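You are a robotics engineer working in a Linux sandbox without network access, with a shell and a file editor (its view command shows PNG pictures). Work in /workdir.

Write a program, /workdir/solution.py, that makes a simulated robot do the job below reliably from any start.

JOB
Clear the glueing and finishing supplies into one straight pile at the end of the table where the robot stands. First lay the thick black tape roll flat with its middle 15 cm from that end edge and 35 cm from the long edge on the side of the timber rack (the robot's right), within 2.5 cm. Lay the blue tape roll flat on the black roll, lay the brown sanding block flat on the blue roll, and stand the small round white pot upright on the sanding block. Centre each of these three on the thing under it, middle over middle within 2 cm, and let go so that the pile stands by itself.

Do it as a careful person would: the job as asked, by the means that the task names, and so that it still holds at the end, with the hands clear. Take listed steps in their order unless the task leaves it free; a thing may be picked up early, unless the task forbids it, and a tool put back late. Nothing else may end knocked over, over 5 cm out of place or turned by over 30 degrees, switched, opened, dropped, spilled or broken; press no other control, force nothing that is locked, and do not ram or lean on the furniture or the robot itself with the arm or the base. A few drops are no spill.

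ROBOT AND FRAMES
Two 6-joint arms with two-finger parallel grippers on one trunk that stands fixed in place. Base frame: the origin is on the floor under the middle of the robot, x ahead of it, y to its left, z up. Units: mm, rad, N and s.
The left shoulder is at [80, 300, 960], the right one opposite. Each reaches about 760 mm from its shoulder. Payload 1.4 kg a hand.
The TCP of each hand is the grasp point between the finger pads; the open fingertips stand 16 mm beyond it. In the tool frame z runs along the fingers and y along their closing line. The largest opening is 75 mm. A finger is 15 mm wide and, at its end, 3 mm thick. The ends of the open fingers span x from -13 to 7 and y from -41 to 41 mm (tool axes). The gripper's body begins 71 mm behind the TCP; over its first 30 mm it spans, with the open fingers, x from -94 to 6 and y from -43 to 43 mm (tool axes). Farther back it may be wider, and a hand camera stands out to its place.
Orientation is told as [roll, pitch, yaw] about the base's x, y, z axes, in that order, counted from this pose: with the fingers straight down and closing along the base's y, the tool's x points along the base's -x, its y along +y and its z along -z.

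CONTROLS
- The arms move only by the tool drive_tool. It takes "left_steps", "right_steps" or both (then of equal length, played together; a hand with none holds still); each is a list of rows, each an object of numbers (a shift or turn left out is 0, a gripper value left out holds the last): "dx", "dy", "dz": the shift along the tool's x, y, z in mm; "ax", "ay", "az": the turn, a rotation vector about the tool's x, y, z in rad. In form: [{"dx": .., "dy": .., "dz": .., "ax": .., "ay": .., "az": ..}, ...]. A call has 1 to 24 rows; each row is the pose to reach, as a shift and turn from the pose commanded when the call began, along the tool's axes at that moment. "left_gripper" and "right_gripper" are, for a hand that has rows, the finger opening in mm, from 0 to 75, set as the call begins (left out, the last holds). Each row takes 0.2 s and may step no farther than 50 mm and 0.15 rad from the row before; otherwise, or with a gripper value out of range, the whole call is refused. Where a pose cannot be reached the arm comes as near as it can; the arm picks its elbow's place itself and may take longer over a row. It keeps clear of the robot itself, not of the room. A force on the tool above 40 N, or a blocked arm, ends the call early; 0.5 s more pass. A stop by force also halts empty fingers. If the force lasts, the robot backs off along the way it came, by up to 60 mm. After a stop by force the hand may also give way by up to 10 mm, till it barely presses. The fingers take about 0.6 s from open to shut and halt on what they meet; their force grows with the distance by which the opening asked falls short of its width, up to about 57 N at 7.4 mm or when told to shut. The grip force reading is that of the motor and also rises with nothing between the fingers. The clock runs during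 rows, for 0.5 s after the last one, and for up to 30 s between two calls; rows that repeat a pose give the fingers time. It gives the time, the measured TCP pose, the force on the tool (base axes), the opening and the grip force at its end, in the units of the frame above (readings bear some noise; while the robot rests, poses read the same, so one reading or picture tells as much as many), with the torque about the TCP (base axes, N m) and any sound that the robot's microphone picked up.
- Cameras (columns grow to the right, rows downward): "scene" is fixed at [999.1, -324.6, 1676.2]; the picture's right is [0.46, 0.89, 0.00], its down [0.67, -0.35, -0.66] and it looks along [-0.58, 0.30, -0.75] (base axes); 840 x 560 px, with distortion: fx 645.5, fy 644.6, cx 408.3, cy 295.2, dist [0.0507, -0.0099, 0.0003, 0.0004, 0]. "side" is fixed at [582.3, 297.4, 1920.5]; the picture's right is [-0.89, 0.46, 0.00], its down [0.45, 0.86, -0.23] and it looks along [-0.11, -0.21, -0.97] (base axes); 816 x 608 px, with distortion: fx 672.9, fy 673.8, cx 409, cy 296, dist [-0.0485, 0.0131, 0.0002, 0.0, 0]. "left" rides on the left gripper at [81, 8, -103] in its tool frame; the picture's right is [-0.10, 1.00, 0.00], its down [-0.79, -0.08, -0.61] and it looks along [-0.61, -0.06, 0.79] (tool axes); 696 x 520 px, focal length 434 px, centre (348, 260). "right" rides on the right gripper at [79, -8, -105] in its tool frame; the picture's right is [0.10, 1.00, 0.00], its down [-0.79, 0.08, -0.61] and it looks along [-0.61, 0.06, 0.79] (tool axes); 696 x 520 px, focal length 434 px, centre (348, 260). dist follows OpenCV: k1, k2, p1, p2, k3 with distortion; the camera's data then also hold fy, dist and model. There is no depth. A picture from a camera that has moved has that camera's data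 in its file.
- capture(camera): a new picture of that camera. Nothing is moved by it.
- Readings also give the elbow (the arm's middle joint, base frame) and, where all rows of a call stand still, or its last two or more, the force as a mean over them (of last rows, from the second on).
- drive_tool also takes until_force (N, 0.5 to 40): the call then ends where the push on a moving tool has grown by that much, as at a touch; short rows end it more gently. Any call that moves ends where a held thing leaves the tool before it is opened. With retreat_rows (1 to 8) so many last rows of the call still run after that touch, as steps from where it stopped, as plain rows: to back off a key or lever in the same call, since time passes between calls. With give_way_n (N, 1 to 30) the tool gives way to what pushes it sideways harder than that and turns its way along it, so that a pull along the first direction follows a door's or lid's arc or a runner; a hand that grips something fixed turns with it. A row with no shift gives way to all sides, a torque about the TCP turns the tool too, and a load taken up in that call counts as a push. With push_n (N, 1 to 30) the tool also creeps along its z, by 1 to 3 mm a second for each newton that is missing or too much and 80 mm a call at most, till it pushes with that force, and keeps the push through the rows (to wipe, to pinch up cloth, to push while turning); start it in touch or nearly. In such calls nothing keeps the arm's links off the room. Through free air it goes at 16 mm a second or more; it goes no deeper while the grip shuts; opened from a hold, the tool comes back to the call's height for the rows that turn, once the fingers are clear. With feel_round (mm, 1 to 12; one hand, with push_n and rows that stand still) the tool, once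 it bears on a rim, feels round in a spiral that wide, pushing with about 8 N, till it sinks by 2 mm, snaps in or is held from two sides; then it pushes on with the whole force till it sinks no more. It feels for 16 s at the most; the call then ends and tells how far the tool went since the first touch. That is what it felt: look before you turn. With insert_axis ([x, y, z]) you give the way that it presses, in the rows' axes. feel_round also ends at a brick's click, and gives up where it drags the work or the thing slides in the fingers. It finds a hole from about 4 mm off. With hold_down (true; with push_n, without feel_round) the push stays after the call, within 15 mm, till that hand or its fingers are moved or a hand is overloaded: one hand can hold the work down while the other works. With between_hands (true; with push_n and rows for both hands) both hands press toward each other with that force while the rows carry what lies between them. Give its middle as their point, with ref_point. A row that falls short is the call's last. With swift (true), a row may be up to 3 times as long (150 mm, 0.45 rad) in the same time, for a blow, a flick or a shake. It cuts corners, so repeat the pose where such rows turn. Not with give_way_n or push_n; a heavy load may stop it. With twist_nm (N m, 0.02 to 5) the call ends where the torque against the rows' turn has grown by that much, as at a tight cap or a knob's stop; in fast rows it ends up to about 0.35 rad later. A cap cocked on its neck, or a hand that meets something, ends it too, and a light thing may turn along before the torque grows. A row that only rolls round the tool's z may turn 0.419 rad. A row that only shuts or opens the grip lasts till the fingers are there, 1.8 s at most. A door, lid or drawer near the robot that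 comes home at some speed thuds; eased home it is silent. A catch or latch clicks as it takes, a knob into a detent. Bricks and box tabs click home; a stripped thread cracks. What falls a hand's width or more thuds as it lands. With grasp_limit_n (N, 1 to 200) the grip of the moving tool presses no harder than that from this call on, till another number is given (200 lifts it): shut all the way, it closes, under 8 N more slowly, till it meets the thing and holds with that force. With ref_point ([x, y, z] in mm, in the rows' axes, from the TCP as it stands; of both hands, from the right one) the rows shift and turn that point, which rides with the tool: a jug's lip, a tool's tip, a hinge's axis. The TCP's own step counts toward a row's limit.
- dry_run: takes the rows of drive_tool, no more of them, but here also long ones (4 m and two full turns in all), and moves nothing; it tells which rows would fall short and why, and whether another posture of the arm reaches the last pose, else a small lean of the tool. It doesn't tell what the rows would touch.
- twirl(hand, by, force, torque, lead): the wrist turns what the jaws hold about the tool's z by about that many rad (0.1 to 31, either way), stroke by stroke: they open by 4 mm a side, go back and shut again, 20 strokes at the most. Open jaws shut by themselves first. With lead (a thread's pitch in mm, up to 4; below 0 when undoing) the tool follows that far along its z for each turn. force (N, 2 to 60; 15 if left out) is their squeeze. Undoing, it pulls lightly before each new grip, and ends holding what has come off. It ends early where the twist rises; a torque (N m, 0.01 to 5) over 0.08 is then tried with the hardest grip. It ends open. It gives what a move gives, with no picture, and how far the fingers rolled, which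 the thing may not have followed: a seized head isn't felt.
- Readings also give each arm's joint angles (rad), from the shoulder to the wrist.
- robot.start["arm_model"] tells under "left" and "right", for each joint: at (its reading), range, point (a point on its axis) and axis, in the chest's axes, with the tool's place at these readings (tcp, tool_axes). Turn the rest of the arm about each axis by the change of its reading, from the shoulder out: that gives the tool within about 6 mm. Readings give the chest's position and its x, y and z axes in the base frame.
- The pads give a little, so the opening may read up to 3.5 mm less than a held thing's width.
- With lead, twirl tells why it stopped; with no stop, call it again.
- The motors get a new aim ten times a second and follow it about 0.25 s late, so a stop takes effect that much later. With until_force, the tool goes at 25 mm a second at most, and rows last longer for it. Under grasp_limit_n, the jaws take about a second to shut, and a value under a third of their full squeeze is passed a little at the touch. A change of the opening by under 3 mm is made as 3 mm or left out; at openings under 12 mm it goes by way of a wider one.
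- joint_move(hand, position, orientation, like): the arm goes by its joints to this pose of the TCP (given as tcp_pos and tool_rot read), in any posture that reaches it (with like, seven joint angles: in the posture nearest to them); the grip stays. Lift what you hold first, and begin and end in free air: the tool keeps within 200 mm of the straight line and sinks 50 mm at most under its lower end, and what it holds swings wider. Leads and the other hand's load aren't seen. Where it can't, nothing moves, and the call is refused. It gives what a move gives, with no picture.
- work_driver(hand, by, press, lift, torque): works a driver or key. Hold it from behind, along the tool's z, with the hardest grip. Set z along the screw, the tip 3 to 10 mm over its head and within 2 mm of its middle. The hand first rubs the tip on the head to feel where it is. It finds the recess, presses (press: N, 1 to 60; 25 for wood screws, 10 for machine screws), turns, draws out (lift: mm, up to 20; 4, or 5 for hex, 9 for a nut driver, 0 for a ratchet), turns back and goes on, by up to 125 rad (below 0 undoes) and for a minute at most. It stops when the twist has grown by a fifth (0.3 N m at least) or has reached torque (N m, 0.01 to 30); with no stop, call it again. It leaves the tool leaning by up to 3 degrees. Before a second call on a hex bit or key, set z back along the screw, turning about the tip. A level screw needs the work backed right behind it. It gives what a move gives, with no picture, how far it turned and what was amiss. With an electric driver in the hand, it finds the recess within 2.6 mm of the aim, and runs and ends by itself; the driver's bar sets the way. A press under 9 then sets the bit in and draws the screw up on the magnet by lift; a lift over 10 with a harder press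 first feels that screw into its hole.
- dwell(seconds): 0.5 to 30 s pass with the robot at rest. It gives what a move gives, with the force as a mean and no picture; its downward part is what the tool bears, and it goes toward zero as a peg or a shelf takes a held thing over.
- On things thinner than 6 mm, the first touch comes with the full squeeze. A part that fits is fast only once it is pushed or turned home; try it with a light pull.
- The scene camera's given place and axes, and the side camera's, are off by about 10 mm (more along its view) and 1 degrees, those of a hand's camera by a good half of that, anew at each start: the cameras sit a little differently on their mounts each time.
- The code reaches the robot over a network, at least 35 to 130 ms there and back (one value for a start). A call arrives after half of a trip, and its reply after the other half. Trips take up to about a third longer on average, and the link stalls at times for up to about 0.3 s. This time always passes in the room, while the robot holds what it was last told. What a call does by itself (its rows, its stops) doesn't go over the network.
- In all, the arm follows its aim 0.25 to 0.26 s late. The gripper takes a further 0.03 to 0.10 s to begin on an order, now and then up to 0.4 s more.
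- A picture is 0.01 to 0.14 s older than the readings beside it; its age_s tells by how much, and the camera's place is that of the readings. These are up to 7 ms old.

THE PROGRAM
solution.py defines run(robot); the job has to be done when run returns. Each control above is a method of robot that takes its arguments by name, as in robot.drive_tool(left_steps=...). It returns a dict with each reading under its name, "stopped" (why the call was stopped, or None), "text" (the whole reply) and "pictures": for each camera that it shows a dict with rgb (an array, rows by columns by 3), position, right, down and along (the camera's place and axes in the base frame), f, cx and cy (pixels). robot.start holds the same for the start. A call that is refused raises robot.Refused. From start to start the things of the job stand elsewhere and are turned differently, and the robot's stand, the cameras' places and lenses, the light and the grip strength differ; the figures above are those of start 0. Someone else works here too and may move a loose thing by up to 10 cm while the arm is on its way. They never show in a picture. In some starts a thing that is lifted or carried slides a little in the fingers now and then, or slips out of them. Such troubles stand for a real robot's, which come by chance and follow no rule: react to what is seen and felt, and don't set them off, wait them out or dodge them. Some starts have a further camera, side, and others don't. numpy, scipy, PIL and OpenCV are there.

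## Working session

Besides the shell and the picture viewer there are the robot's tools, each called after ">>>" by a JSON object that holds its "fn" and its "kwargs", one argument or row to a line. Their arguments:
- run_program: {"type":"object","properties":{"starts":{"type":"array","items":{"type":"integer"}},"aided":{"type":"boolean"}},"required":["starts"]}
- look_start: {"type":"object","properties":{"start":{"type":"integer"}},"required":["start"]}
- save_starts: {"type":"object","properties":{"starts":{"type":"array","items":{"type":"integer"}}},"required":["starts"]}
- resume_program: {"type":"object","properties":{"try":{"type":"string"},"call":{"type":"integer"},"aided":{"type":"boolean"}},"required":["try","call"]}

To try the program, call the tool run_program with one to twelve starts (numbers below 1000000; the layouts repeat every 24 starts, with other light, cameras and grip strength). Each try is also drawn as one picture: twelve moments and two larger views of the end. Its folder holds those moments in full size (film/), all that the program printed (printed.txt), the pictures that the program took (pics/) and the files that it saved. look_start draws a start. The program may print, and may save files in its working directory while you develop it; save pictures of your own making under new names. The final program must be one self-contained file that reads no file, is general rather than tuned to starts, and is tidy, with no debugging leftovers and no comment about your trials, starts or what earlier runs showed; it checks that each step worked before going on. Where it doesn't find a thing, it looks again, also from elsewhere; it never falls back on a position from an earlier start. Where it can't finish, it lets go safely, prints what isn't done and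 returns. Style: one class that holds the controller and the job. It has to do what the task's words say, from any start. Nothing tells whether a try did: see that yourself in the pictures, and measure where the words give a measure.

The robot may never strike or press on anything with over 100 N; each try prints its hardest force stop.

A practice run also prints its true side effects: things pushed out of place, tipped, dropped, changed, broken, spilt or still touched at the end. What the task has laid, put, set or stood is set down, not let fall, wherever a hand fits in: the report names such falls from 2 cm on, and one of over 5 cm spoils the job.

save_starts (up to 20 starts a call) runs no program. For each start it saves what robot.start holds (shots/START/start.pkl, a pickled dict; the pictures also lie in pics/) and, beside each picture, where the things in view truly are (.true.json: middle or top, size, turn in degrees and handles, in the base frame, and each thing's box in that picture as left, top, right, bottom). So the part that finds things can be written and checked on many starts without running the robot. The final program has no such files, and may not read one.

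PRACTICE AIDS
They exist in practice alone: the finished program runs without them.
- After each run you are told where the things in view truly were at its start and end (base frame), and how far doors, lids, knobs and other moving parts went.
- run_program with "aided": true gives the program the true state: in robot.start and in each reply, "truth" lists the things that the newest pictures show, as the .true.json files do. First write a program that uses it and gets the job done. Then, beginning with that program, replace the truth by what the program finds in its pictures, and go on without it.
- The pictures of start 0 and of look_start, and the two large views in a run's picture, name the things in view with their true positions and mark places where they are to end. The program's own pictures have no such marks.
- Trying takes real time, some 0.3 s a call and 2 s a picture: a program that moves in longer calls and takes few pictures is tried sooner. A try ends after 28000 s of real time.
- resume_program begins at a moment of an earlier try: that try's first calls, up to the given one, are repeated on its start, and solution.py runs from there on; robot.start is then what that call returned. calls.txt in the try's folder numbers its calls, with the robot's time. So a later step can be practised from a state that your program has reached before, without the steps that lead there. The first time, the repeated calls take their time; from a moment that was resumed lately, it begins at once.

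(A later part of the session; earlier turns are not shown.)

>>> {"fn": "run_program", "kwargs": {
  "starts": [1,2,3,8,15,23],
  "aided": true
}}

```text
start 1: the program ran to its end; ended at 33 s after 33 calls; force stops 0; side effects: kept duct tape is still touched; picture: runs/005_start1/film.png
truly, at the start (base frame, mm): duct tape middle [652.0, -57.0, 924.0], turned -150.0 degrees; near table end top [540.0, 90.0, 900.0], turned -90.0 degrees; masking tape middle [658.0, 150.0, 912.0], turned -90.0 degrees; sanding block middle [523.0, 225.0, 915.0], turned 0.0 degrees; glue pot middle [512.0, -229.0, 923.0], turned -7.0 degrees; number 5 battery pack middle [539.0, 346.0, 925.0], turned 80.0 degrees; cordless screwdriver middle [536.0, 329.0, 1039.0], turned 80.0 degrees; cordless screwdriver clutch ring middle [549.0, 400.0, 1098.0], turned to 270.0 degrees (shut 0.0, open 270.0); cordless screwdriver gear switch middle [538.0, 338.0, 1130.0], slid to 0.0 (shut 0.0, open 11.0); cordless screwdriver chuck middle [555.0, 437.0, 1098.0], turned to 0.0 degrees (shut 0.0, open 360.0)
truly, at the end (base frame, mm): duct tape middle [636.0, -67.0, 931.0], turned -150.0 degrees; near table end top [540.0, 90.0, 900.0], turned -90.0 degrees; masking tape middle [658.0, 150.0, 912.0], turned -90.0 degrees; sanding block middle [523.0, 225.0, 915.0], turned 0.0 degrees; glue pot middle [512.0, -229.0, 923.0], turned -7.0 degrees; cordless screwdriver middle [536.0, 329.0, 1039.0], turned 80.0 degrees; cordless screwdriver gear switch middle [538.0, 338.0, 1130.0], slid to 0.0 (shut 0.0, open 11.0); cordless screwdriver clutch ring middle [549.0, 400.0, 1098.0], turned to 270.0 degrees (shut 0.0, open 270.0); number 5 battery pack middle [539.0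, 346.0, 925.0], turned 80.0 degrees; cordless screwdriver chuck middle [555.0, 437.0, 1098.0], turned to 0.0 degrees (shut 0.0, open 360.0); 219 mm wooden cross block middle [1000.0, 85.0, 922.0], turned -20.0 degrees
truly, parts that move: cordless screwdriver clutch ring turns from 0 (shut) to 270 (open) degrees: 270 at the start, 270 to 270 on the way, 270 at the end; cordless screwdriver gear switch slides from 0 (shut) to 11 (open) mm: 0 at the start, 0 to 0 on the way, 0 at the end; cordless screwdriver chuck turns from 0 (shut) to 360 (open) degrees: 0 at the start, 0 to 0 on the way, 0 at the end
995.7] F[-10.8  -4.7  -3.3] gap 56.0 0N t=16  
 obs1 #10 r lean[-0.9 -1.9  0.7] shift[-0.5  3.2  3.1] cpu 0.6
     black [652.3 -54.5 924. ] tilt 0.0 ERR[ 0.3  2.5 -0. ] truetilt 0 ri 0.79/0.60 sc 0.97/0.76 si 0.92/0.67
HOVER cost 2.3 pitch 49 heading 40
  #11 right n=5 d=29 {'right_gripper': 56.0} -> [609.3 -33.9 971.7] F[ 0.7 -0.1  2. ] gap 56.0 0N t=18  
 obs2 #14 r lean[-1.  -2.   0.4] shift[-1.6  2.9  3.2] cpu 0.6
     black [652.4 -54.5 924. ] tilt 0.0 ERR[ 0.4  2.5 -0. ] truetilt 0 ri 0.83/0.59 sc 0.96/0.69 si 0.91/0.59
  #15 right n=2 d=5 {'right_gripper': 56.0} -> [608.9 -32.5 963.6] F[-12.6  -4.7  -3. ] gap 56.0 0N t=20  
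 obs3 #18 r lean[-1.  -1.9  0.5] shift[-2.3  4.   2.5] cpu 0.5
     black [652.4 -54.4 924. ] tilt 0.0 ERR[ 0.4  2.6 -0. ] truetilt 0 ri 0.85/0.56 sc 0.96/0.67 si 0.91/0.58
  #19 right n=2 d=5 {'right_gripper': 56.0} -> [610.7 -34.  963.1] F[-9.  -3.9 -1.9] gap 56.0 0N t=22  
 obs4 #22 r lean[-1.  -2.   0.7] shift[-3.1  5.7  3. ] cpu 0.5
     black [652.4 -54.4 924. ] tilt 0.0 ERR[ 0.4  2.6 -0. ] truetilt 0 ri 0.85/0.56 sc 0.96/0.67 si 0.91/0.58
  #23 right n=2 d=5 {'right_gripper': 56.0} -> [611.  -34.6 964.4] F[6.  1.7 1.9] gap 56.0 0N t=24  
 obs5 #26 r lean[-0.9 -1.9  0.8] shift[-2.9  5.7  2.7] cpu 0.6
     black [652.4 -54.4 924. ] tilt 0.0 ERR[ 0.4  2.6 -0. ] truetilt 0 ri 0.85/0.57 sc 0.97/0.68 si 0.91/0.58
  #27 right n=6 d=36 {'until_force': 18, 'right_gripper': 56.0} -> [624.  -28.1 938.7] F[-5.6 -2.1 -0.1] gap 56.0 0N t=27  
 obs6 #30 r lean[-1.  -2.   0.7] shift[-2.8  4.8  2.6] cpu 0.5
     black [652.4 -54.3 924. ] tilt 0.0 ERR[ 0.4  2.7 -0. ] truetilt 0 ri 0.81/0.40 sc 0.96/0.61 si 0.91/0.47
REACH True
  #31 right n=6 d=0 {'right_gripper': 0.0} -> [626.  -26.6 940.2] F[-6.8 -3.5  0.2] gap 20.8 53N t=30  
  #32 right n=6 d=34 {} -> [616.9 -32.9 945.4] F[ 6.7  2.4 -0.8] gap 20.8 53N t=32  
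  #33 right n=3 d=15 {} -> [609.8 -36.4 949.6] F[ 8.6  3.4 -1. ] gap 20.8 53N t=33  
PICK True
Traceback (most recent call last):
  File "solution.py", line 1262, in run
    job.work()
    ~~~~~~~~^^
  File "solution.py", line 1179, in work
    stage()
    ~~~~~^^
  File "solution.py", line 1166, in build
    self.carry_out(move)
    ~~~~~~~~~~~~~~^^^^^^
  File "solution.py", line 1140, in carry_out
    if not self.put(hand, move.target, ORDER[:ORDER.index(name)] * to_place) and hand.load:
                                       ~~~~~~~~~~~~~~~~~~~~~~~~~~^~~~~~~~~~
TypeError: can't multiply sequence by non-int of type 'numpy.bool'

start 2: the program ran to its end; ended at 54 s after 57 calls; force stops 0; side effects: kept duct tape is still touched; picture: runs/005_start2/film.png
truly, at the start (base frame, mm): duct tape middle [665.0, -170.0, 924.0], turned 101.0 degrees; near table end top [540.0, 90.0, 900.0], turned -90.0 degrees; masking tape middle [641.0, 190.0, 912.0], turned -152.0 degrees; sanding block middle [473.0, 222.0, 915.0], turned 0.0 degrees; glue pot middle [514.0, -198.0, 923.0], turned -94.0 degrees; number 5 battery pack middle [539.0, 346.0, 925.0], turned 80.0 degrees; cordless screwdriver middle [536.0, 329.0, 1039.0], turned 80.0 degrees; cordless screwdriver trigger middle [541.0, 355.0, 1046.0], slid to -0.0 (shut 0.0, open 8.0); cordless screwdriver direction switch middle [533.0, 339.0, 1065.0], slid to 5.0 (shut -5.0, open 5.0); cordless screwdriver clutch ring middle [549.0, 400.0, 1098.0], turned to 270.0 degrees (shut 0.0, open 270.0); cordless screwdriver gear switch middle [538.0, 338.0, 1130.0], slid to 0.0 (shut 0.0, open 11.0); cordless screwdriver chuck middle [555.0, 437.0, 1098.0], turned to 0.0 degrees (shut 0.0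, open 360.0)
truly, at the end (base frame, mm): duct tape middle [648.0, -175.0, 934.0], turned 103.0 degrees; near table end top [540.0, 90.0, 900.0], turned -90.0 degrees; masking tape middle [641.0, 190.0, 912.0], turned -152.0 degrees; sanding block middle [473.0, 222.0, 915.0], turned 0.0 degrees; glue pot middle [514.0, -198.0, 923.0], turned -94.0 degrees; cordless screwdriver direction switch middle [533.0, 339.0, 1065.0], slid to 5.0 (shut -5.0, open 5.0); cordless screwdriver middle [536.0, 329.0, 1039.0], turned 80.0 degrees; cordless screwdriver gear switch middle [538.0, 338.0, 1130.0], slid to 0.0 (shut 0.0, open 11.0); cordless screwdriver trigger middle [541.0, 355.0, 1046.0], slid to -0.0 (shut 0.0, open 8.0); cordless screwdriver clutch ring middle [549.0, 400.0, 1098.0], turned to 270.0 degrees (shut 0.0, open 270.0); number 5 battery pack middle [539.0, 346.0, 925.0], turned 80.0 degrees; cordless screwdriver chuck middle [555.0, 437.0, 1098.0], turned to 0.0 degrees (shut 0.0, open 360.0); short wood scrap middle [1100.0, -170.0, 922.0], turned -60.0 degrees; 219 mm wooden cross block middle [1000.0, 85.0, 922.0], turned -20.0 degrees
truly, parts that move: cordless screwdriver trigger slides from 0 (shut) to 8 (open) mm: -0 at the start, -0 to -0 on the way, -0 at the end; cordless screwdriver direction switch slides from -5 (shut) to 5 (open) mm: 5 at the start, 5 to 5 on the way, 5 at the end; cordless screwdriver clutch ring turns from 0 (shut) to 270 (open) degrees: 270 at the start, 270 to 270 on the way, 270 at the end; cordless screwdriver gear switch slides from 0 (shut) to 11 (open) mm: 0 at the start, 0 to 0 on the way, 0 at the end; cordless screwdriver chuck turns from 0 (shut) to 360 (open) degrees: 0 at the start, 0 to 0 on the way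, 0 at the end
2.  -1.1 -0.5] truetilt 0 sc 1.00/1.00 si 1.00/1.00 ri 0.97/0.97 le 0.90/0.15
MOVE for black : black right -> [551.9  -9.8 900. ] cost 0.4 hold [[  0.  -46.   35.8]] pitch 52 heading 32 cpu 0.1
  #35 right n=15 d=362 {'right_gripper': 56.0} -> [ 669.8 -221.9  992.3] F[-10.7  -0.1  -2.9] gap 56.2 0N t=39  
 obs7 #38 r lean[0.4 2.5 0.8] shift[-2.3 -3.7 -4.7] cpu 0.5
     black [ 667.  -170.8  924. ] tilt 0.0 ERR[ 2.  -0.8 -0. ] truetilt 0 ri 0.73/0.71 sc 0.86/0.92 si 0.90/0.78
HOVER cost 0.4 pitch 52 heading 32
  #39 right n=4 d=20 {'right_gripper': 56.0} -> [ 676.8 -218.4  977.5] F[3.7 1.  2.9] gap 56.2 0N t=41  
 obs8 #42 r lean[0.3 2.5 1.2] shift[-4.3 -6.  -4.8] cpu 0.5
     black [ 667.  -170.8  924. ] tilt 0.0 ERR[ 2.  -0.8 -0. ] truetilt 0 ri 0.66/0.72 sc 0.87/0.90 si 0.89/0.75
  #43 right n=2 d=6 {'right_gripper': 56.0} -> [ 677.3 -215.   970.6] F[-8.8  0.7 -1.3] gap 56.2 0N t=43  
 obs9 #46 r lean[1.  2.1 0.9] shift[-2.6 -7.6 -5.8] cpu 0.5
     black [ 667.  -170.8  924. ] tilt 0.0 ERR[ 2.  -0.8 -0. ] truetilt 0 ri 0.90/0.53 sc 0.86/0.89 si 0.89/0.73
  #47 right n=2 d=6 {'right_gripper': 56.0} -> [ 680.2 -212.1  977.1] F[-8.2 -0.1 -2.4] gap 56.2 0N t=45  
 obs10 #50 r lean[1.4 2.2 0.7] shift[-1.6 -8.8 -6.7] cpu 0.5
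     black [ 667.  -170.7  924. ] tilt 0.0 ERR[ 2.  -0.7 -0. ] truetilt 0 ri 0.85/0.42 sc 0.84/0.89 si 0.89/0.73
  #51 right n=6 d=39 {'until_force': 18, 'right_gripper': 56.0} -> [ 690.2 -200.9  944.5] F[-4.6 -1.8  0. ] gap 56.2 0N t=48  
 obs11 #54 r lean[1.  2.3 0.4] shift[-0.4 -7.3 -6.3] cpu 0.6
     black [ 667.  -170.8  924. ] tilt 0.0 ERR[ 2.  -0.8 -0. ] truetilt 0 ri 1.00/0.54 sc 0.89/0.75 si 0.90/0.62
REACH True
  #55 right n=6 d=0 {'right_gripper': 0.0} -> [ 690.9 -201.   943.1] F[-8.2 -0.4  0.1] gap 23.0 55N t=51  
  #56 right n=6 d=34 {} -> [ 682.3 -204.8  946.2] F[7.6 0.7 0.1] gap 23.0 55N t=52  
  #57 right n=4 d=17 {} -> [ 676.9 -209.4  955.3] F[14.5  1.4  0.5] gap 23.0 56N t=54  
PICK True
Traceback (most recent call last):
  File "solution.py", line 1262, in run
    job.work()
    ~~~~~~~~^^
  File "solution.py", line 1179, in work
    stage()
    ~~~~~^^
  File "solution.py", line 1166, in build
    self.carry_out(move)
    ~~~~~~~~~~~~~~^^^^^^
  File "solution.py", line 1140, in carry_out
    if not self.put(hand, move.target, ORDER[:ORDER.index(name)] * to_place) and hand.load:
                                       ~~~~~~~~~~~~~~~~~~~~~~~~~~^~~~~~~~~~
TypeError: can't multiply sequence by non-int of type 'numpy.bool'

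start 3: the program ran to its end; ended at 26 s after 22 calls; force stops 0; side effects: kept duct tape is still touched; picture: runs/005_start3/film.png
truly, at the start (base frame, mm): duct tape middle [644.0, -201.0, 924.0], turned -119.0 degrees; near table end top [540.0, 90.0, 900.0], turned -90.0 degrees; masking tape middle [636.0, 200.0, 912.0], turned -2.0 degrees; sanding block middle [477.0, 118.0, 915.0], turned 0.0 degrees; glue pot middle [486.0, -297.0, 923.0], turned -120.0 degrees; number 5 battery pack middle [539.0, 346.0, 925.0], turned 80.0 degrees; cordless screwdriver middle [536.0, 329.0, 1039.0], turned 80.0 degrees; cordless screwdriver trigger middle [541.0, 355.0, 1046.0], slid to -0.0 (shut 0.0, open 8.0); cordless screwdriver direction switch middle [533.0, 339.0, 1065.0], slid to 5.0 (shut -5.0, open 5.0); cordless screwdriver clutch ring middle [549.0, 400.0, 1098.0], turned to 270.0 degrees (shut 0.0, open 270.0); cordless screwdriver gear switch middle [538.0, 338.0, 1130.0], slid to 0.0 (shut 0.0, open 11.0); cordless screwdriver chuck middle [555.0, 437.0, 1098.0], turned to 0.0 degrees (shut 0.0, open 360.0)
truly, at the end (base frame, mm): duct tape middle [627.0, -202.0, 940.0], turned -119.0 degrees; near table end top [540.0, 90.0, 900.0], turned -90.0 degrees; masking tape middle [636.0, 200.0, 912.0], turned -2.0 degrees; sanding block middle [477.0, 118.0, 915.0], turned 0.0 degrees; glue pot middle [486.0, -297.0, 923.0], turned -120.0 degrees; cordless screwdriver direction switch middle [533.0, 339.0, 1065.0], slid to 5.0 (shut -5.0, open 5.0); cordless screwdriver middle [536.0, 329.0, 1039.0], turned 80.0 degrees; cordless screwdriver gear switch middle [538.0, 338.0, 1130.0], slid to 0.0 (shut 0.0, open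 11.0); cordless screwdriver trigger middle [541.0, 355.0, 1046.0], slid to -0.0 (shut 0.0, open 8.0); cordless screwdriver clutch ring middle [549.0, 400.0, 1098.0], turned to 270.0 degrees (shut 0.0, open 270.0); number 5 battery pack middle [539.0, 346.0, 925.0], turned 80.0 degrees; cordless screwdriver chuck middle [555.0, 437.0, 1098.0], turned to 0.0 degrees (shut 0.0, open 360.0)
truly, parts that move: cordless screwdriver trigger slides from 0 (shut) to 8 (open) mm: -0 at the start, -0 to -0 on the way, -0 at the end; cordless screwdriver direction switch slides from -5 (shut) to 5 (open) mm: 5 at the start, 5 to 5 on the way, 5 at the end; cordless screwdriver clutch ring turns from 0 (shut) to 270 (open) degrees: 270 at the start, 270 to 270 on the way, 270 at the end; cordless screwdriver gear switch slides from 0 (shut) to 11 (open) mm: 0 at the start, 0 to 0 on the way, 0 at the end; cordless screwdriver chuck turns from 0 (shut) to 360 (open) degrees: 0 at the start, 0 to 0 on the way, 0 at the end
99/1.00 le 0.98/0.89
     blue [636.  195.7 912.5] tilt 0.0 ERR[ 0.  -4.3  0.5] truetilt 0 sc 1.00/1.00 si 1.00/1.00 ri 1.00/0.96 le 1.00/1.00
     block [477.6 114.3 915. ] tilt 0.0 ERR[ 0.6 -3.7 -0. ] truetilt 0 sc 1.00/1.00 si 1.00/1.00 ri 1.00/0.46 le 1.00/0.91
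     pot [ 487.6 -301.   922.5] tilt 0.0 ERR[ 1.6 -4.  -0.5] truetilt 0 sc 1.00/1.00 si 1.00/0.42 ri 0.97/0.89 le 0.00/0.00
 table (array([ 400.7, -363. ,  900. ]), np.float64(0.1)) [ 400. -360.  900.] drill (array([539.6, 341.3, 900. ]), 81) [539.0, 346.0, 925.0] 
MOVE for black : black right -> [550.  -12.7 900. ] cost 0.1 hold [[ 0.  46.  37.1]] pitch 39 heading 16 cpu 0.1
  #7 right n=14 d=317 {'right_gripper': 56.0} -> [ 610.8 -162.2 1004.9] F[-3.4 -1.4 -0.2] gap 56.0 0N t=14  
  #8 right n=2 d=19 {'right_gripper': 56.0} -> [ 608.4 -162.1  981.4] F[3.4 0.9 2.6] gap 56.0 0N t=15  
 obs1 #11 r lean[-1.3  2.8 -2.2] shift[ 0.1 -4.3 -7.4] cpu 0.4
     black [ 643.9 -203.8  924. ] tilt 0.0 ERR[-0.1 -2.8  0. ] truetilt 0 ri 0.69/0.64 sc 1.00/0.72 si 0.00/0.00
HOVER cost 0.1 pitch 39 heading 16
  #12 right n=2 d=6 {'right_gripper': 56.0} -> [ 611.1 -158.8  980. ] F[-1.6 -0.5  0.5] gap 56.0 0N t=17  
 obs2 #15 r lean[-1.3  2.5 -2. ] shift[ 0.8 -4.  -8. ] cpu 0.4
     black [ 644.  -203.8  924. ] tilt 0.0 ERR[-0.  -2.8  0. ] truetilt 0 ri 0.77/0.57 sc 1.00/0.69 si 0.00/0.00
  #16 right n=7 d=40 {'until_force': 18, 'right_gripper': 56.0} -> [ 630.7 -155.5  943.7] F[-12.7  -2.6  -3.2] gap 56.0 0N t=20  
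 obs3 #19 r lean[-1.6  2.4 -1.5] shift[ 0.8 -1.8 -8. ] cpu 0.4
     black [ 644. -204.  924.] tilt 0.0 ERR[ 0. -3. -0.] truetilt 0 ri 0.74/0.34 sc 1.00/0.45 si 0.00/0.00
REACH True
  #20 right n=6 d=0 {'right_gripper': 0.0} -> [ 631.5 -155.1  944.2] F[-4.8 -1.1  0.9] gap 19.8 59N t=23  
  #21 right n=6 d=34 {} -> [ 617.3 -158.3  949.7] F[ 9.3  2.  -0.9] gap 19.8 59N t=25  
  #22 right n=3 d=15 {} -> [ 616.1 -158.9  962.5] F[13.7  3.   0.7] gap 19.8 59N t=26  
PICK True
Traceback (most recent call last):
  File "solution.py", line 1262, in run
    job.work()
    ~~~~~~~~^^
  File "solution.py", line 1179, in work
    stage()
    ~~~~~^^
  File "solution.py", line 1166, in build
    self.carry_out(move)
    ~~~~~~~~~~~~~~^^^^^^
  File "solution.py", line 1140, in carry_out
    if not self.put(hand, move.target, ORDER[:ORDER.index(name)] * to_place) and hand.load:
                                       ~~~~~~~~~~~~~~~~~~~~~~~~~~^~~~~~~~~~
TypeError: can't multiply sequence by non-int of type 'numpy.bool'

start 8: the program ran to its end; ended at 27 s after 22 calls; force stops 0; side effects: kept duct tape is still touched; picture: runs/005_start8/film.png
truly, at the start (base frame, mm): duct tape middle [662.0, -123.0, 924.0], turned -18.0 degrees; near table end top [540.0, 40.0, 900.0], turned -90.0 degrees; masking tape middle [668.0, 96.0, 912.0], turned -169.0 degrees; sanding block middle [474.0, 126.0, 915.0], turned 0.0 degrees; glue pot middle [491.0, -283.0, 923.0], turned 28.0 degrees; number 5 battery pack middle [539.0, 296.0, 925.0], turned 80.0 degrees; cordless screwdriver trigger middle [541.0, 305.0, 1046.0], slid to -0.0 (shut 0.0, open 8.0); cordless screwdriver middle [536.0, 279.0, 1039.0], turned 80.0 degrees; cordless screwdriver direction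 switch middle [533.0, 289.0, 1065.0], slid to 5.0 (shut -5.0, open 5.0); cordless screwdriver clutch ring middle [549.0, 350.0, 1098.0], turned to 270.0 degrees (shut 0.0, open 270.0); cordless screwdriver gear switch middle [538.0, 288.0, 1130.0], slid to 0.0 (shut 0.0, open 11.0); cordless screwdriver chuck middle [555.0, 387.0, 1098.0], turned to 0.0 degrees (shut 0.0, open 360.0)
truly, at the end (base frame, mm): duct tape middle [642.0, -130.0, 933.0], turned -15.0 degrees; near table end top [540.0, 40.0, 900.0], turned -90.0 degrees; masking tape middle [668.0, 96.0, 912.0], turned -169.0 degrees; sanding block middle [474.0, 126.0, 915.0], turned 0.0 degrees; glue pot middle [491.0, -283.0, 923.0], turned 28.0 degrees; cordless screwdriver direction switch middle [533.0, 289.0, 1065.0], slid to 5.0 (shut -5.0, open 5.0); cordless screwdriver middle [536.0, 279.0, 1039.0], turned 80.0 degrees; cordless screwdriver gear switch middle [538.0, 288.0, 1130.0], slid to 0.0 (shut 0.0, open 11.0); cordless screwdriver trigger middle [541.0, 305.0, 1046.0], slid to -0.0 (shut 0.0, open 8.0); cordless screwdriver clutch ring middle [549.0, 350.0, 1098.0], turned to 270.0 degrees (shut 0.0, open 270.0); cordless screwdriver chuck middle [555.0, 387.0, 1098.0], turned to 0.0 degrees (shut 0.0, open 360.0); number 5 battery pack middle [539.0, 296.0, 925.0], turned 80.0 degrees; 219 mm wooden cross block middle [1000.0, 35.0, 922.0], turned -20.0 degrees
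truly, parts that move: cordless screwdriver trigger slides from 0 (shut) to 8 (open) mm: -0 at the start, -0 to -0 on the way, -0 at the end; cordless screwdriver direction switch slides from -5 (shut) to 5 (open) mm: 5 at the start, 5 to 5 on the way, 5 at the end; cordless screwdriver clutch ring turns from 0 (shut) to 270 (open) degrees: 270 at the start, 270 to 270 on the way, 270 at the end; cordless screwdriver gear switch slides from 0 (shut) to 11 (open) mm: 0 at the start, 0 to 0 on the way, 0 at the end; cordless screwdriver chuck turns from 0 (shut) to 360 (open) degrees: 0 at the start, 0 to 0 on the way, 0 at the end
 0.94/0.44
     blue [672.5  96.8 912.5] tilt 0.0 ERR[4.5 0.8 0.5] truetilt 0 sc 1.00/1.00 si 1.00/1.00 ri 1.00/0.41 le 1.00/0.85
     block [478.6 125.5 915. ] tilt 0.0 ERR[ 4.6 -0.5 -0. ] truetilt 0 sc 1.00/1.00 si 1.00/1.00 ri 1.00/0.33 le 0.96/0.86
     pot [ 497.5 -282.7  922.5] tilt 0.0 ERR[ 6.5  0.3 -0.5] truetilt 0 sc 1.00/1.00 si 1.00/1.00 ri 0.96/0.99 le 0.00/0.00
 table (array([ 407. , -408.7,  900. ]), np.float64(0.3)) [ 400. -410.  900.] drill (array([545.7, 295.7, 900. ]), 83) [539.0, 296.0, 925.0] 
MOVE for black : black right -> [555.  -57.9 900. ] cost 0.1 hold [[  0.  -46.   36.7]] pitch 44 heading 0 cpu 0.2
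  #7 right n=15 d=343 {'right_gripper': 56.0} -> [ 640.4 -161.6 1009.8] F[ 3.2 -0.1  2.3] gap 55.9 0N t=15  
  #8 right n=2 d=21 {'right_gripper': 56.0} -> [ 637.9 -165.   987.7] F[5.  1.2 3. ] gap 55.9 0N t=16  
 obs1 #11 r lean[ 2.2  4.  -3. ] shift[  4.6  -0.7 -13.3] cpu 0.4
     black [ 667.1 -121.9  924. ] tilt 0.0 ERR[ 5.1  1.1 -0. ] truetilt 0 ri 0.79/0.73 sc 0.90/0.94 si 0.96/0.66
HOVER cost 0.1 pitch 44 heading 0
  #12 right n=2 d=7 {'right_gripper': 56.0} -> [ 644.  -166.6  983.6] F[4.7 1.5 1.9] gap 55.9 0N t=18  
 obs2 #15 r lean[ 2.2  3.9 -2.7] shift[  4.5   0.5 -13.6] cpu 0.5
     black [ 667.1 -121.9  924. ] tilt 0.0 ERR[ 5.1  1.1 -0. ] truetilt 0 ri 0.85/0.73 sc 0.88/0.91 si 0.96/0.64
  #16 right n=6 d=38 {'until_force': 18, 'right_gripper': 56.0} -> [ 660.1 -167.5  948.5] F[-13.4  -4.1  -2. ] gap 55.9 0N t=21  
 obs3 #19 r lean[ 2.2  3.5 -1.9] shift[  4.7   0.1 -13.2] cpu 0.4
     black [ 667.1 -121.9  924. ] tilt 0.0 ERR[ 5.1  1.1 -0. ] truetilt 0 ri 0.94/0.68 sc 0.86/0.84 si 0.96/0.58
REACH True
  #20 right n=6 d=0 {'right_gripper': 0.0} -> [ 661.7 -167.9  949.5] F[-7.3 -2.2 -1.5] gap 20.9 50N t=24  
  #21 right n=6 d=34 {} -> [ 650.4 -170.9  954.9] F[ 9.9  1.6 -0.1] gap 20.9 51N t=25  
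  #22 right n=3 d=15 {} -> [ 644.3 -170.7  961.4] F[15.8  3.8  0.7] gap 20.9 51N t=27  
PICK True
Traceback (most recent call last):
  File "solution.py", line 1262, in run
    job.work()
    ~~~~~~~~^^
  File "solution.py", line 1179, in work
    stage()
    ~~~~~^^
  File "solution.py", line 1166, in build
    self.carry_out(move)
    ~~~~~~~~~~~~~~^^^^^^
  File "solution.py", line 1140, in carry_out
    if not self.put(hand, move.target, ORDER[:ORDER.index(name)] * to_place) and hand.load:
                                       ~~~~~~~~~~~~~~~~~~~~~~~~~~^~~~~~~~~~
TypeError: can't multiply sequence by non-int of type 'numpy.bool'

start 15: the program ran to its end; ended at 31 s after 34 calls; force stops 0; side effects: kept duct tape is still touched; picture: runs/005_start15/film.png
truly, at the start (base frame, mm): duct tape middle [631.0, -291.0, 924.0], turned -66.0 degrees; near table end top [540.0, -10.0, 900.0], turned -90.0 degrees; masking tape middle [638.0, 46.0, 912.0], turned 93.0 degrees; sanding block middle [510.0, 9.0, 915.0], turned 0.0 degrees; glue pot middle [481.0, -319.0, 923.0], turned 164.0 degrees; number 5 battery pack middle [539.0, 246.0, 925.0], turned 80.0 degrees; cordless screwdriver middle [536.0, 229.0, 1039.0], turned 80.0 degrees; cordless screwdriver direction switch middle [533.0, 239.0, 1065.0], slid to 5.0 (shut -5.0, open 5.0); cordless screwdriver clutch ring middle [549.0, 300.0, 1098.0], turned to 270.0 degrees (shut 0.0, open 270.0); cordless screwdriver chuck middle [555.0, 337.0, 1098.0], turned to 0.0 degrees (shut 0.0, open 360.0); cordless screwdriver gear switch middle [538.0, 238.0, 1130.0], slid to 0.0 (shut 0.0, open 11.0)
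truly, at the end (base frame, mm): duct tape middle [620.0, -292.0, 939.0], turned -71.0 degrees; near table end top [540.0, -10.0, 900.0], turned -90.0 degrees; masking tape middle [638.0, 46.0, 912.0], turned 93.0 degrees; sanding block middle [510.0, 9.0, 915.0], turned 0.0 degrees; glue pot middle [481.0, -319.0, 923.0], turned 164.0 degrees; cordless screwdriver direction switch middle [533.0, 239.0, 1065.0], slid to 5.0 (shut -5.0, open 5.0); cordless screwdriver middle [536.0, 229.0, 1039.0], turned 80.0 degrees; cordless screwdriver trigger middle [541.0, 255.0, 1046.0], slid to -0.0 (shut 0.0, open 8.0); cordless screwdriver gear switch middle [538.0, 238.0, 1130.0], slid to 0.0 (shut 0.0, open 11.0); cordless screwdriver clutch ring middle [549.0, 300.0, 1098.0], turned to 270.0 degrees (shut 0.0, open 270.0); cordless screwdriver chuck middle [555.0, 337.0, 1098.0], turned to 0.0 degrees (shut 0.0, open 360.0); number 5 battery pack middle [539.0, 246.0, 925.0], turned 80.0 degrees
truly, parts that move: cordless screwdriver direction switch slides from -5 (shut) to 5 (open) mm: 5 at the start, 5 to 5 on the way, 5 at the end; cordless screwdriver clutch ring turns from 0 (shut) to 270 (open) degrees: 270 at the start, 270 to 270 on the way, 270 at the end; cordless screwdriver chuck turns from 0 (shut) to 360 (open) degrees: 0 at the start, 0 to 0 on the way, 0 at the end; cordless screwdriver gear switch slides from 0 (shut) to 11 (open) mm: 0 at the start, 0 to 0 on the way, 0 at the end; cordless screwdriver trigger slides from 0 (shut) to 8 (open) mm: -0 at the start, -0 to -0 on the way, -0 at the end
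an[-0.8  4.4  0.1] shift[ 2.6  8.  -8. ] cpu 0.5
     black [ 636.2 -285.4  924. ] tilt 0.0 ERR[ 5.2  5.6 -0. ] truetilt 0 ri 0.55/0.76 sc 1.00/0.87 si 0.94/0.73
HOVER cost 0.2 pitch 32 heading -16
  #12 right n=4 d=20 {'right_gripper': 56.0} -> [ 601.1 -333.   969.7] F[-4.   1.  -0.3] gap 56.1 0N t=17  
 obs2 #15 r lean[-0.8  4.6 -0.1] shift[ 1.9  8.7 -8.3] cpu 0.5
     black [ 636.2 -285.3  924. ] tilt 0.0 ERR[ 5.2  5.7 -0. ] truetilt 0 ri 0.70/0.88 sc 1.00/0.80 si 0.94/0.69
  #16 right n=3 d=10 {'right_gripper': 56.0} -> [ 603.  -334.3  974.3] F[-1.8 -0.2 -2.1] gap 56.1 0N t=19  
 obs3 #19 r lean[-0.9  4.7 -0.3] shift[ 2.3  8.7 -8.9] cpu 0.5
     black [ 636.2 -285.3  924. ] tilt 0.0 ERR[ 5.2  5.7 -0. ] truetilt 0 ri 0.60/0.78 sc 1.00/0.82 si 0.95/0.69
  #20 right n=2 d=6 {'right_gripper': 56.0} -> [ 604.8 -332.4  978.5] F[8.1 0.  1.9] gap 56.1 0N t=21  
 obs4 #23 r lean[-0.9  4.7 -0.2] shift[ 2.5  8.3 -9.6] cpu 0.5
     black [ 636.2 -285.3  924. ] tilt 0.0 ERR[ 5.2  5.7 -0. ] truetilt 0 ri 0.60/0.75 sc 0.99/0.81 si 0.95/0.71
  #24 right n=6 d=36 {'until_force': 18, 'right_gripper': 56.0} -> [ 619.6 -337.   961. ] F[-6.2  1.7 -0.5] gap 56.1 0N t=24  
 obs5 #27 r lean[-0.8  4.3  0. ] shift[ 3.   8.8 -9.4] cpu 0.5
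     black [ 636.2 -285.3  924. ] tilt 0.0 ERR[ 5.2  5.7 -0. ] truetilt 0 ri 0.59/0.71 sc 0.99/0.73 si 0.96/0.68
  #28 right n=3 d=14 {'until_force': 18, 'right_gripper': 56.0} -> [ 622.8 -339.6  947.4] F[-6.3  1.3 -1.2] gap 56.1 0N t=26  
 obs6 #31 r lean[-0.8  4.1  0.3] shift[ 3.   8.3 -9.1] cpu 0.5
     black [ 636.2 -285.3  924. ] tilt 0.0 ERR[ 5.2  5.7 -0. ] truetilt 0 ri 0.72/0.62 sc 1.00/0.71 si 0.95/0.66
REACH True
  #32 right n=6 d=0 {'right_gripper': 0.0} -> [ 622.3 -339.7  946.2] F[-7.6  2.2 -0.1] gap 20.7 54N t=28  
  #33 right n=6 d=34 {} -> [ 609.4 -338.   951.6] F[ 5.   0.4 -3. ] gap 20.7 56N t=30  
  #34 right n=3 d=15 {} -> [ 607.1 -337.2  963.6] F[ 1.9  0.2 -3.4] gap 20.7 55N t=31  
PICK True
Traceback (most recent call last):
  File "solution.py", line 1262, in run
    job.work()
    ~~~~~~~~^^
  File "solution.py", line 1179, in work
    stage()
    ~~~~~^^
  File "solution.py", line 1166, in build
    self.carry_out(move)
    ~~~~~~~~~~~~~~^^^^^^
  File "solution.py", line 1140, in carry_out
    if not self.put(hand, move.target, ORDER[:ORDER.index(name)] * to_place) and hand.load:
                                       ~~~~~~~~~~~~~~~~~~~~~~~~~~^~~~~~~~~~
TypeError: can't multiply sequence by non-int of type 'numpy.bool'

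start 23: the program ran to its end; ended at 7 s after 6 calls; force stops 0; side effects: none; picture: runs/005_start23/film.png
truly, at the start (base frame, mm): duct tape middle [562.0, 4.0, 924.0], turned -152.0 degrees; near table end top [590.0, 190.0, 900.0], turned -90.0 degrees; masking tape middle [713.0, 267.0, 912.0], turned 74.0 degrees; sanding block middle [506.0, 222.0, 915.0], turned 0.0 degrees; glue pot middle [564.0, -182.0, 923.0], turned 112.0 degrees; number 5 battery pack middle [589.0, 446.0, 925.0], turned 80.0 degrees; cordless screwdriver middle [586.0, 429.0, 1039.0], turned 80.0 degrees; cordless screwdriver direction switch middle [583.0, 439.0, 1065.0], slid to 5.0 (shut -5.0, open 5.0); cordless screwdriver trigger middle [591.0, 455.0, 1046.0], slid to -0.0 (shut 0.0, open 8.0); cordless screwdriver gear switch middle [588.0, 438.0, 1130.0], slid to 0.0 (shut 0.0, open 11.0); cordless screwdriver clutch ring middle [599.0, 500.0, 1098.0], turned to 270.0 degrees (shut 0.0, open 270.0); cordless screwdriver chuck middle [605.0, 537.0, 1098.0], turned to 0.0 degrees (shut 0.0, open 360.0)
truly, at the end (base frame, mm): duct tape middle [562.0, 4.0, 924.0], turned -152.0 degrees; near table end top [590.0, 190.0, 900.0], turned -90.0 degrees; masking tape middle [713.0, 267.0, 912.0], turned 74.0 degrees; sanding block middle [506.0, 222.0, 915.0], turned 0.0 degrees; glue pot middle [564.0, -182.0, 923.0], turned 112.0 degrees; cordless screwdriver middle [586.0, 429.0, 1039.0], turned 80.0 degrees; cordless screwdriver direction switch middle [583.0, 439.0, 1065.0], slid to 5.0 (shut -5.0, open 5.0); cordless screwdriver gear switch middle [588.0, 438.0, 1130.0], slid to 0.0 (shut 0.0, open 11.0); cordless screwdriver trigger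 middle [591.0, 455.0, 1046.0], slid to -0.0 (shut 0.0, open 8.0); number 5 battery pack middle [589.0, 446.0, 925.0], turned 80.0 degrees; cordless screwdriver clutch ring middle [599.0, 500.0, 1098.0], turned to 270.0 degrees (shut 0.0, open 270.0); cordless screwdriver chuck middle [605.0, 537.0, 1098.0], turned to 0.0 degrees (shut 0.0, open 360.0)
truly, parts that move: cordless screwdriver direction switch slides from -5 (shut) to 5 (open) mm: 5 at the start, 5 to 5 on the way, 5 at the end; cordless screwdriver trigger slides from 0 (shut) to 8 (open) mm: -0 at the start, -0 to -0 on the way, -0 at the end; cordless screwdriver gear switch slides from 0 (shut) to 11 (open) mm: 0 at the start, 0 to 0 on the way, 0 at the end; cordless screwdriver clutch ring turns from 0 (shut) to 270 (open) degrees: 270 at the start, 270 to 270 on the way, 270 at the end; cordless screwdriver chuck turns from 0 (shut) to 360 (open) degrees: 0 at the start, 0 to 0 on the way, 0 at the end
  #1 right n=13 d=218 {'right_gripper': 75.0} -> [ 326.8 -273.6 1086.5] F[3.7 0.3 1.9] gap 75.0 0N t=3  
  #2 left n=12 d=207 {'left_gripper': 75.0} -> [ 326.8  273.7 1084.3] F[-0.2  0.6 -1.6] gap 75.0 0N t=6  
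 obs0 #6 r lean[ 1.1 -1.7  0.1] shift[-4.3 -1.7  5.2] l lean[-2.4 -1.9  2.1] shift[-3.7 -3.3  4.3] cpu 3.8
     black [560.5   2.6 924. ] tilt 0.0 ERR[-1.5 -1.4 -0. ] truetilt 0 sc 0.99/1.00 si 0.90/1.00 ri 1.00/0.54 le 0.91/0.68
     blue [711.5 264.8 912.5] tilt 0.0 ERR[-1.5 -2.2  0.5] truetilt 0 sc 1.00/0.87 si 1.00/1.00 ri 1.00/0.72 le 1.00/0.88
     block [504.8 220.1 915. ] tilt 0.0 ERR[-1.2 -1.9 -0. ] truetilt 0 sc 1.00/1.00 si 0.84/1.00 ri 1.00/0.23 le 0.99/1.00
     pot [ 562.4 -183.9  922.5] tilt 0.0 ERR[-1.6 -1.9 -0.5] truetilt 0 sc 1.00/1.00 si 1.00/1.00 ri 0.97/1.00 le 0.97/0.57
 table (array([ 447.3, -260.7,  900. ]), np.float64(-0.1)) [ 450. -260.  900.] drill (array([588. , 442.6, 900. ]), 78) [589.0, 446.0, 925.0] 
MOVE for black : black right -> [598.  89. 900.] cost 25.8 hold [[ 0.  46.  35.1]] pitch 56 heading 88 cpu 1.9
Cannot go on: no safe way to move the black tape roll.
Not done: placing the black tape roll, the blue tape roll, the sanding block, the white pot.
```

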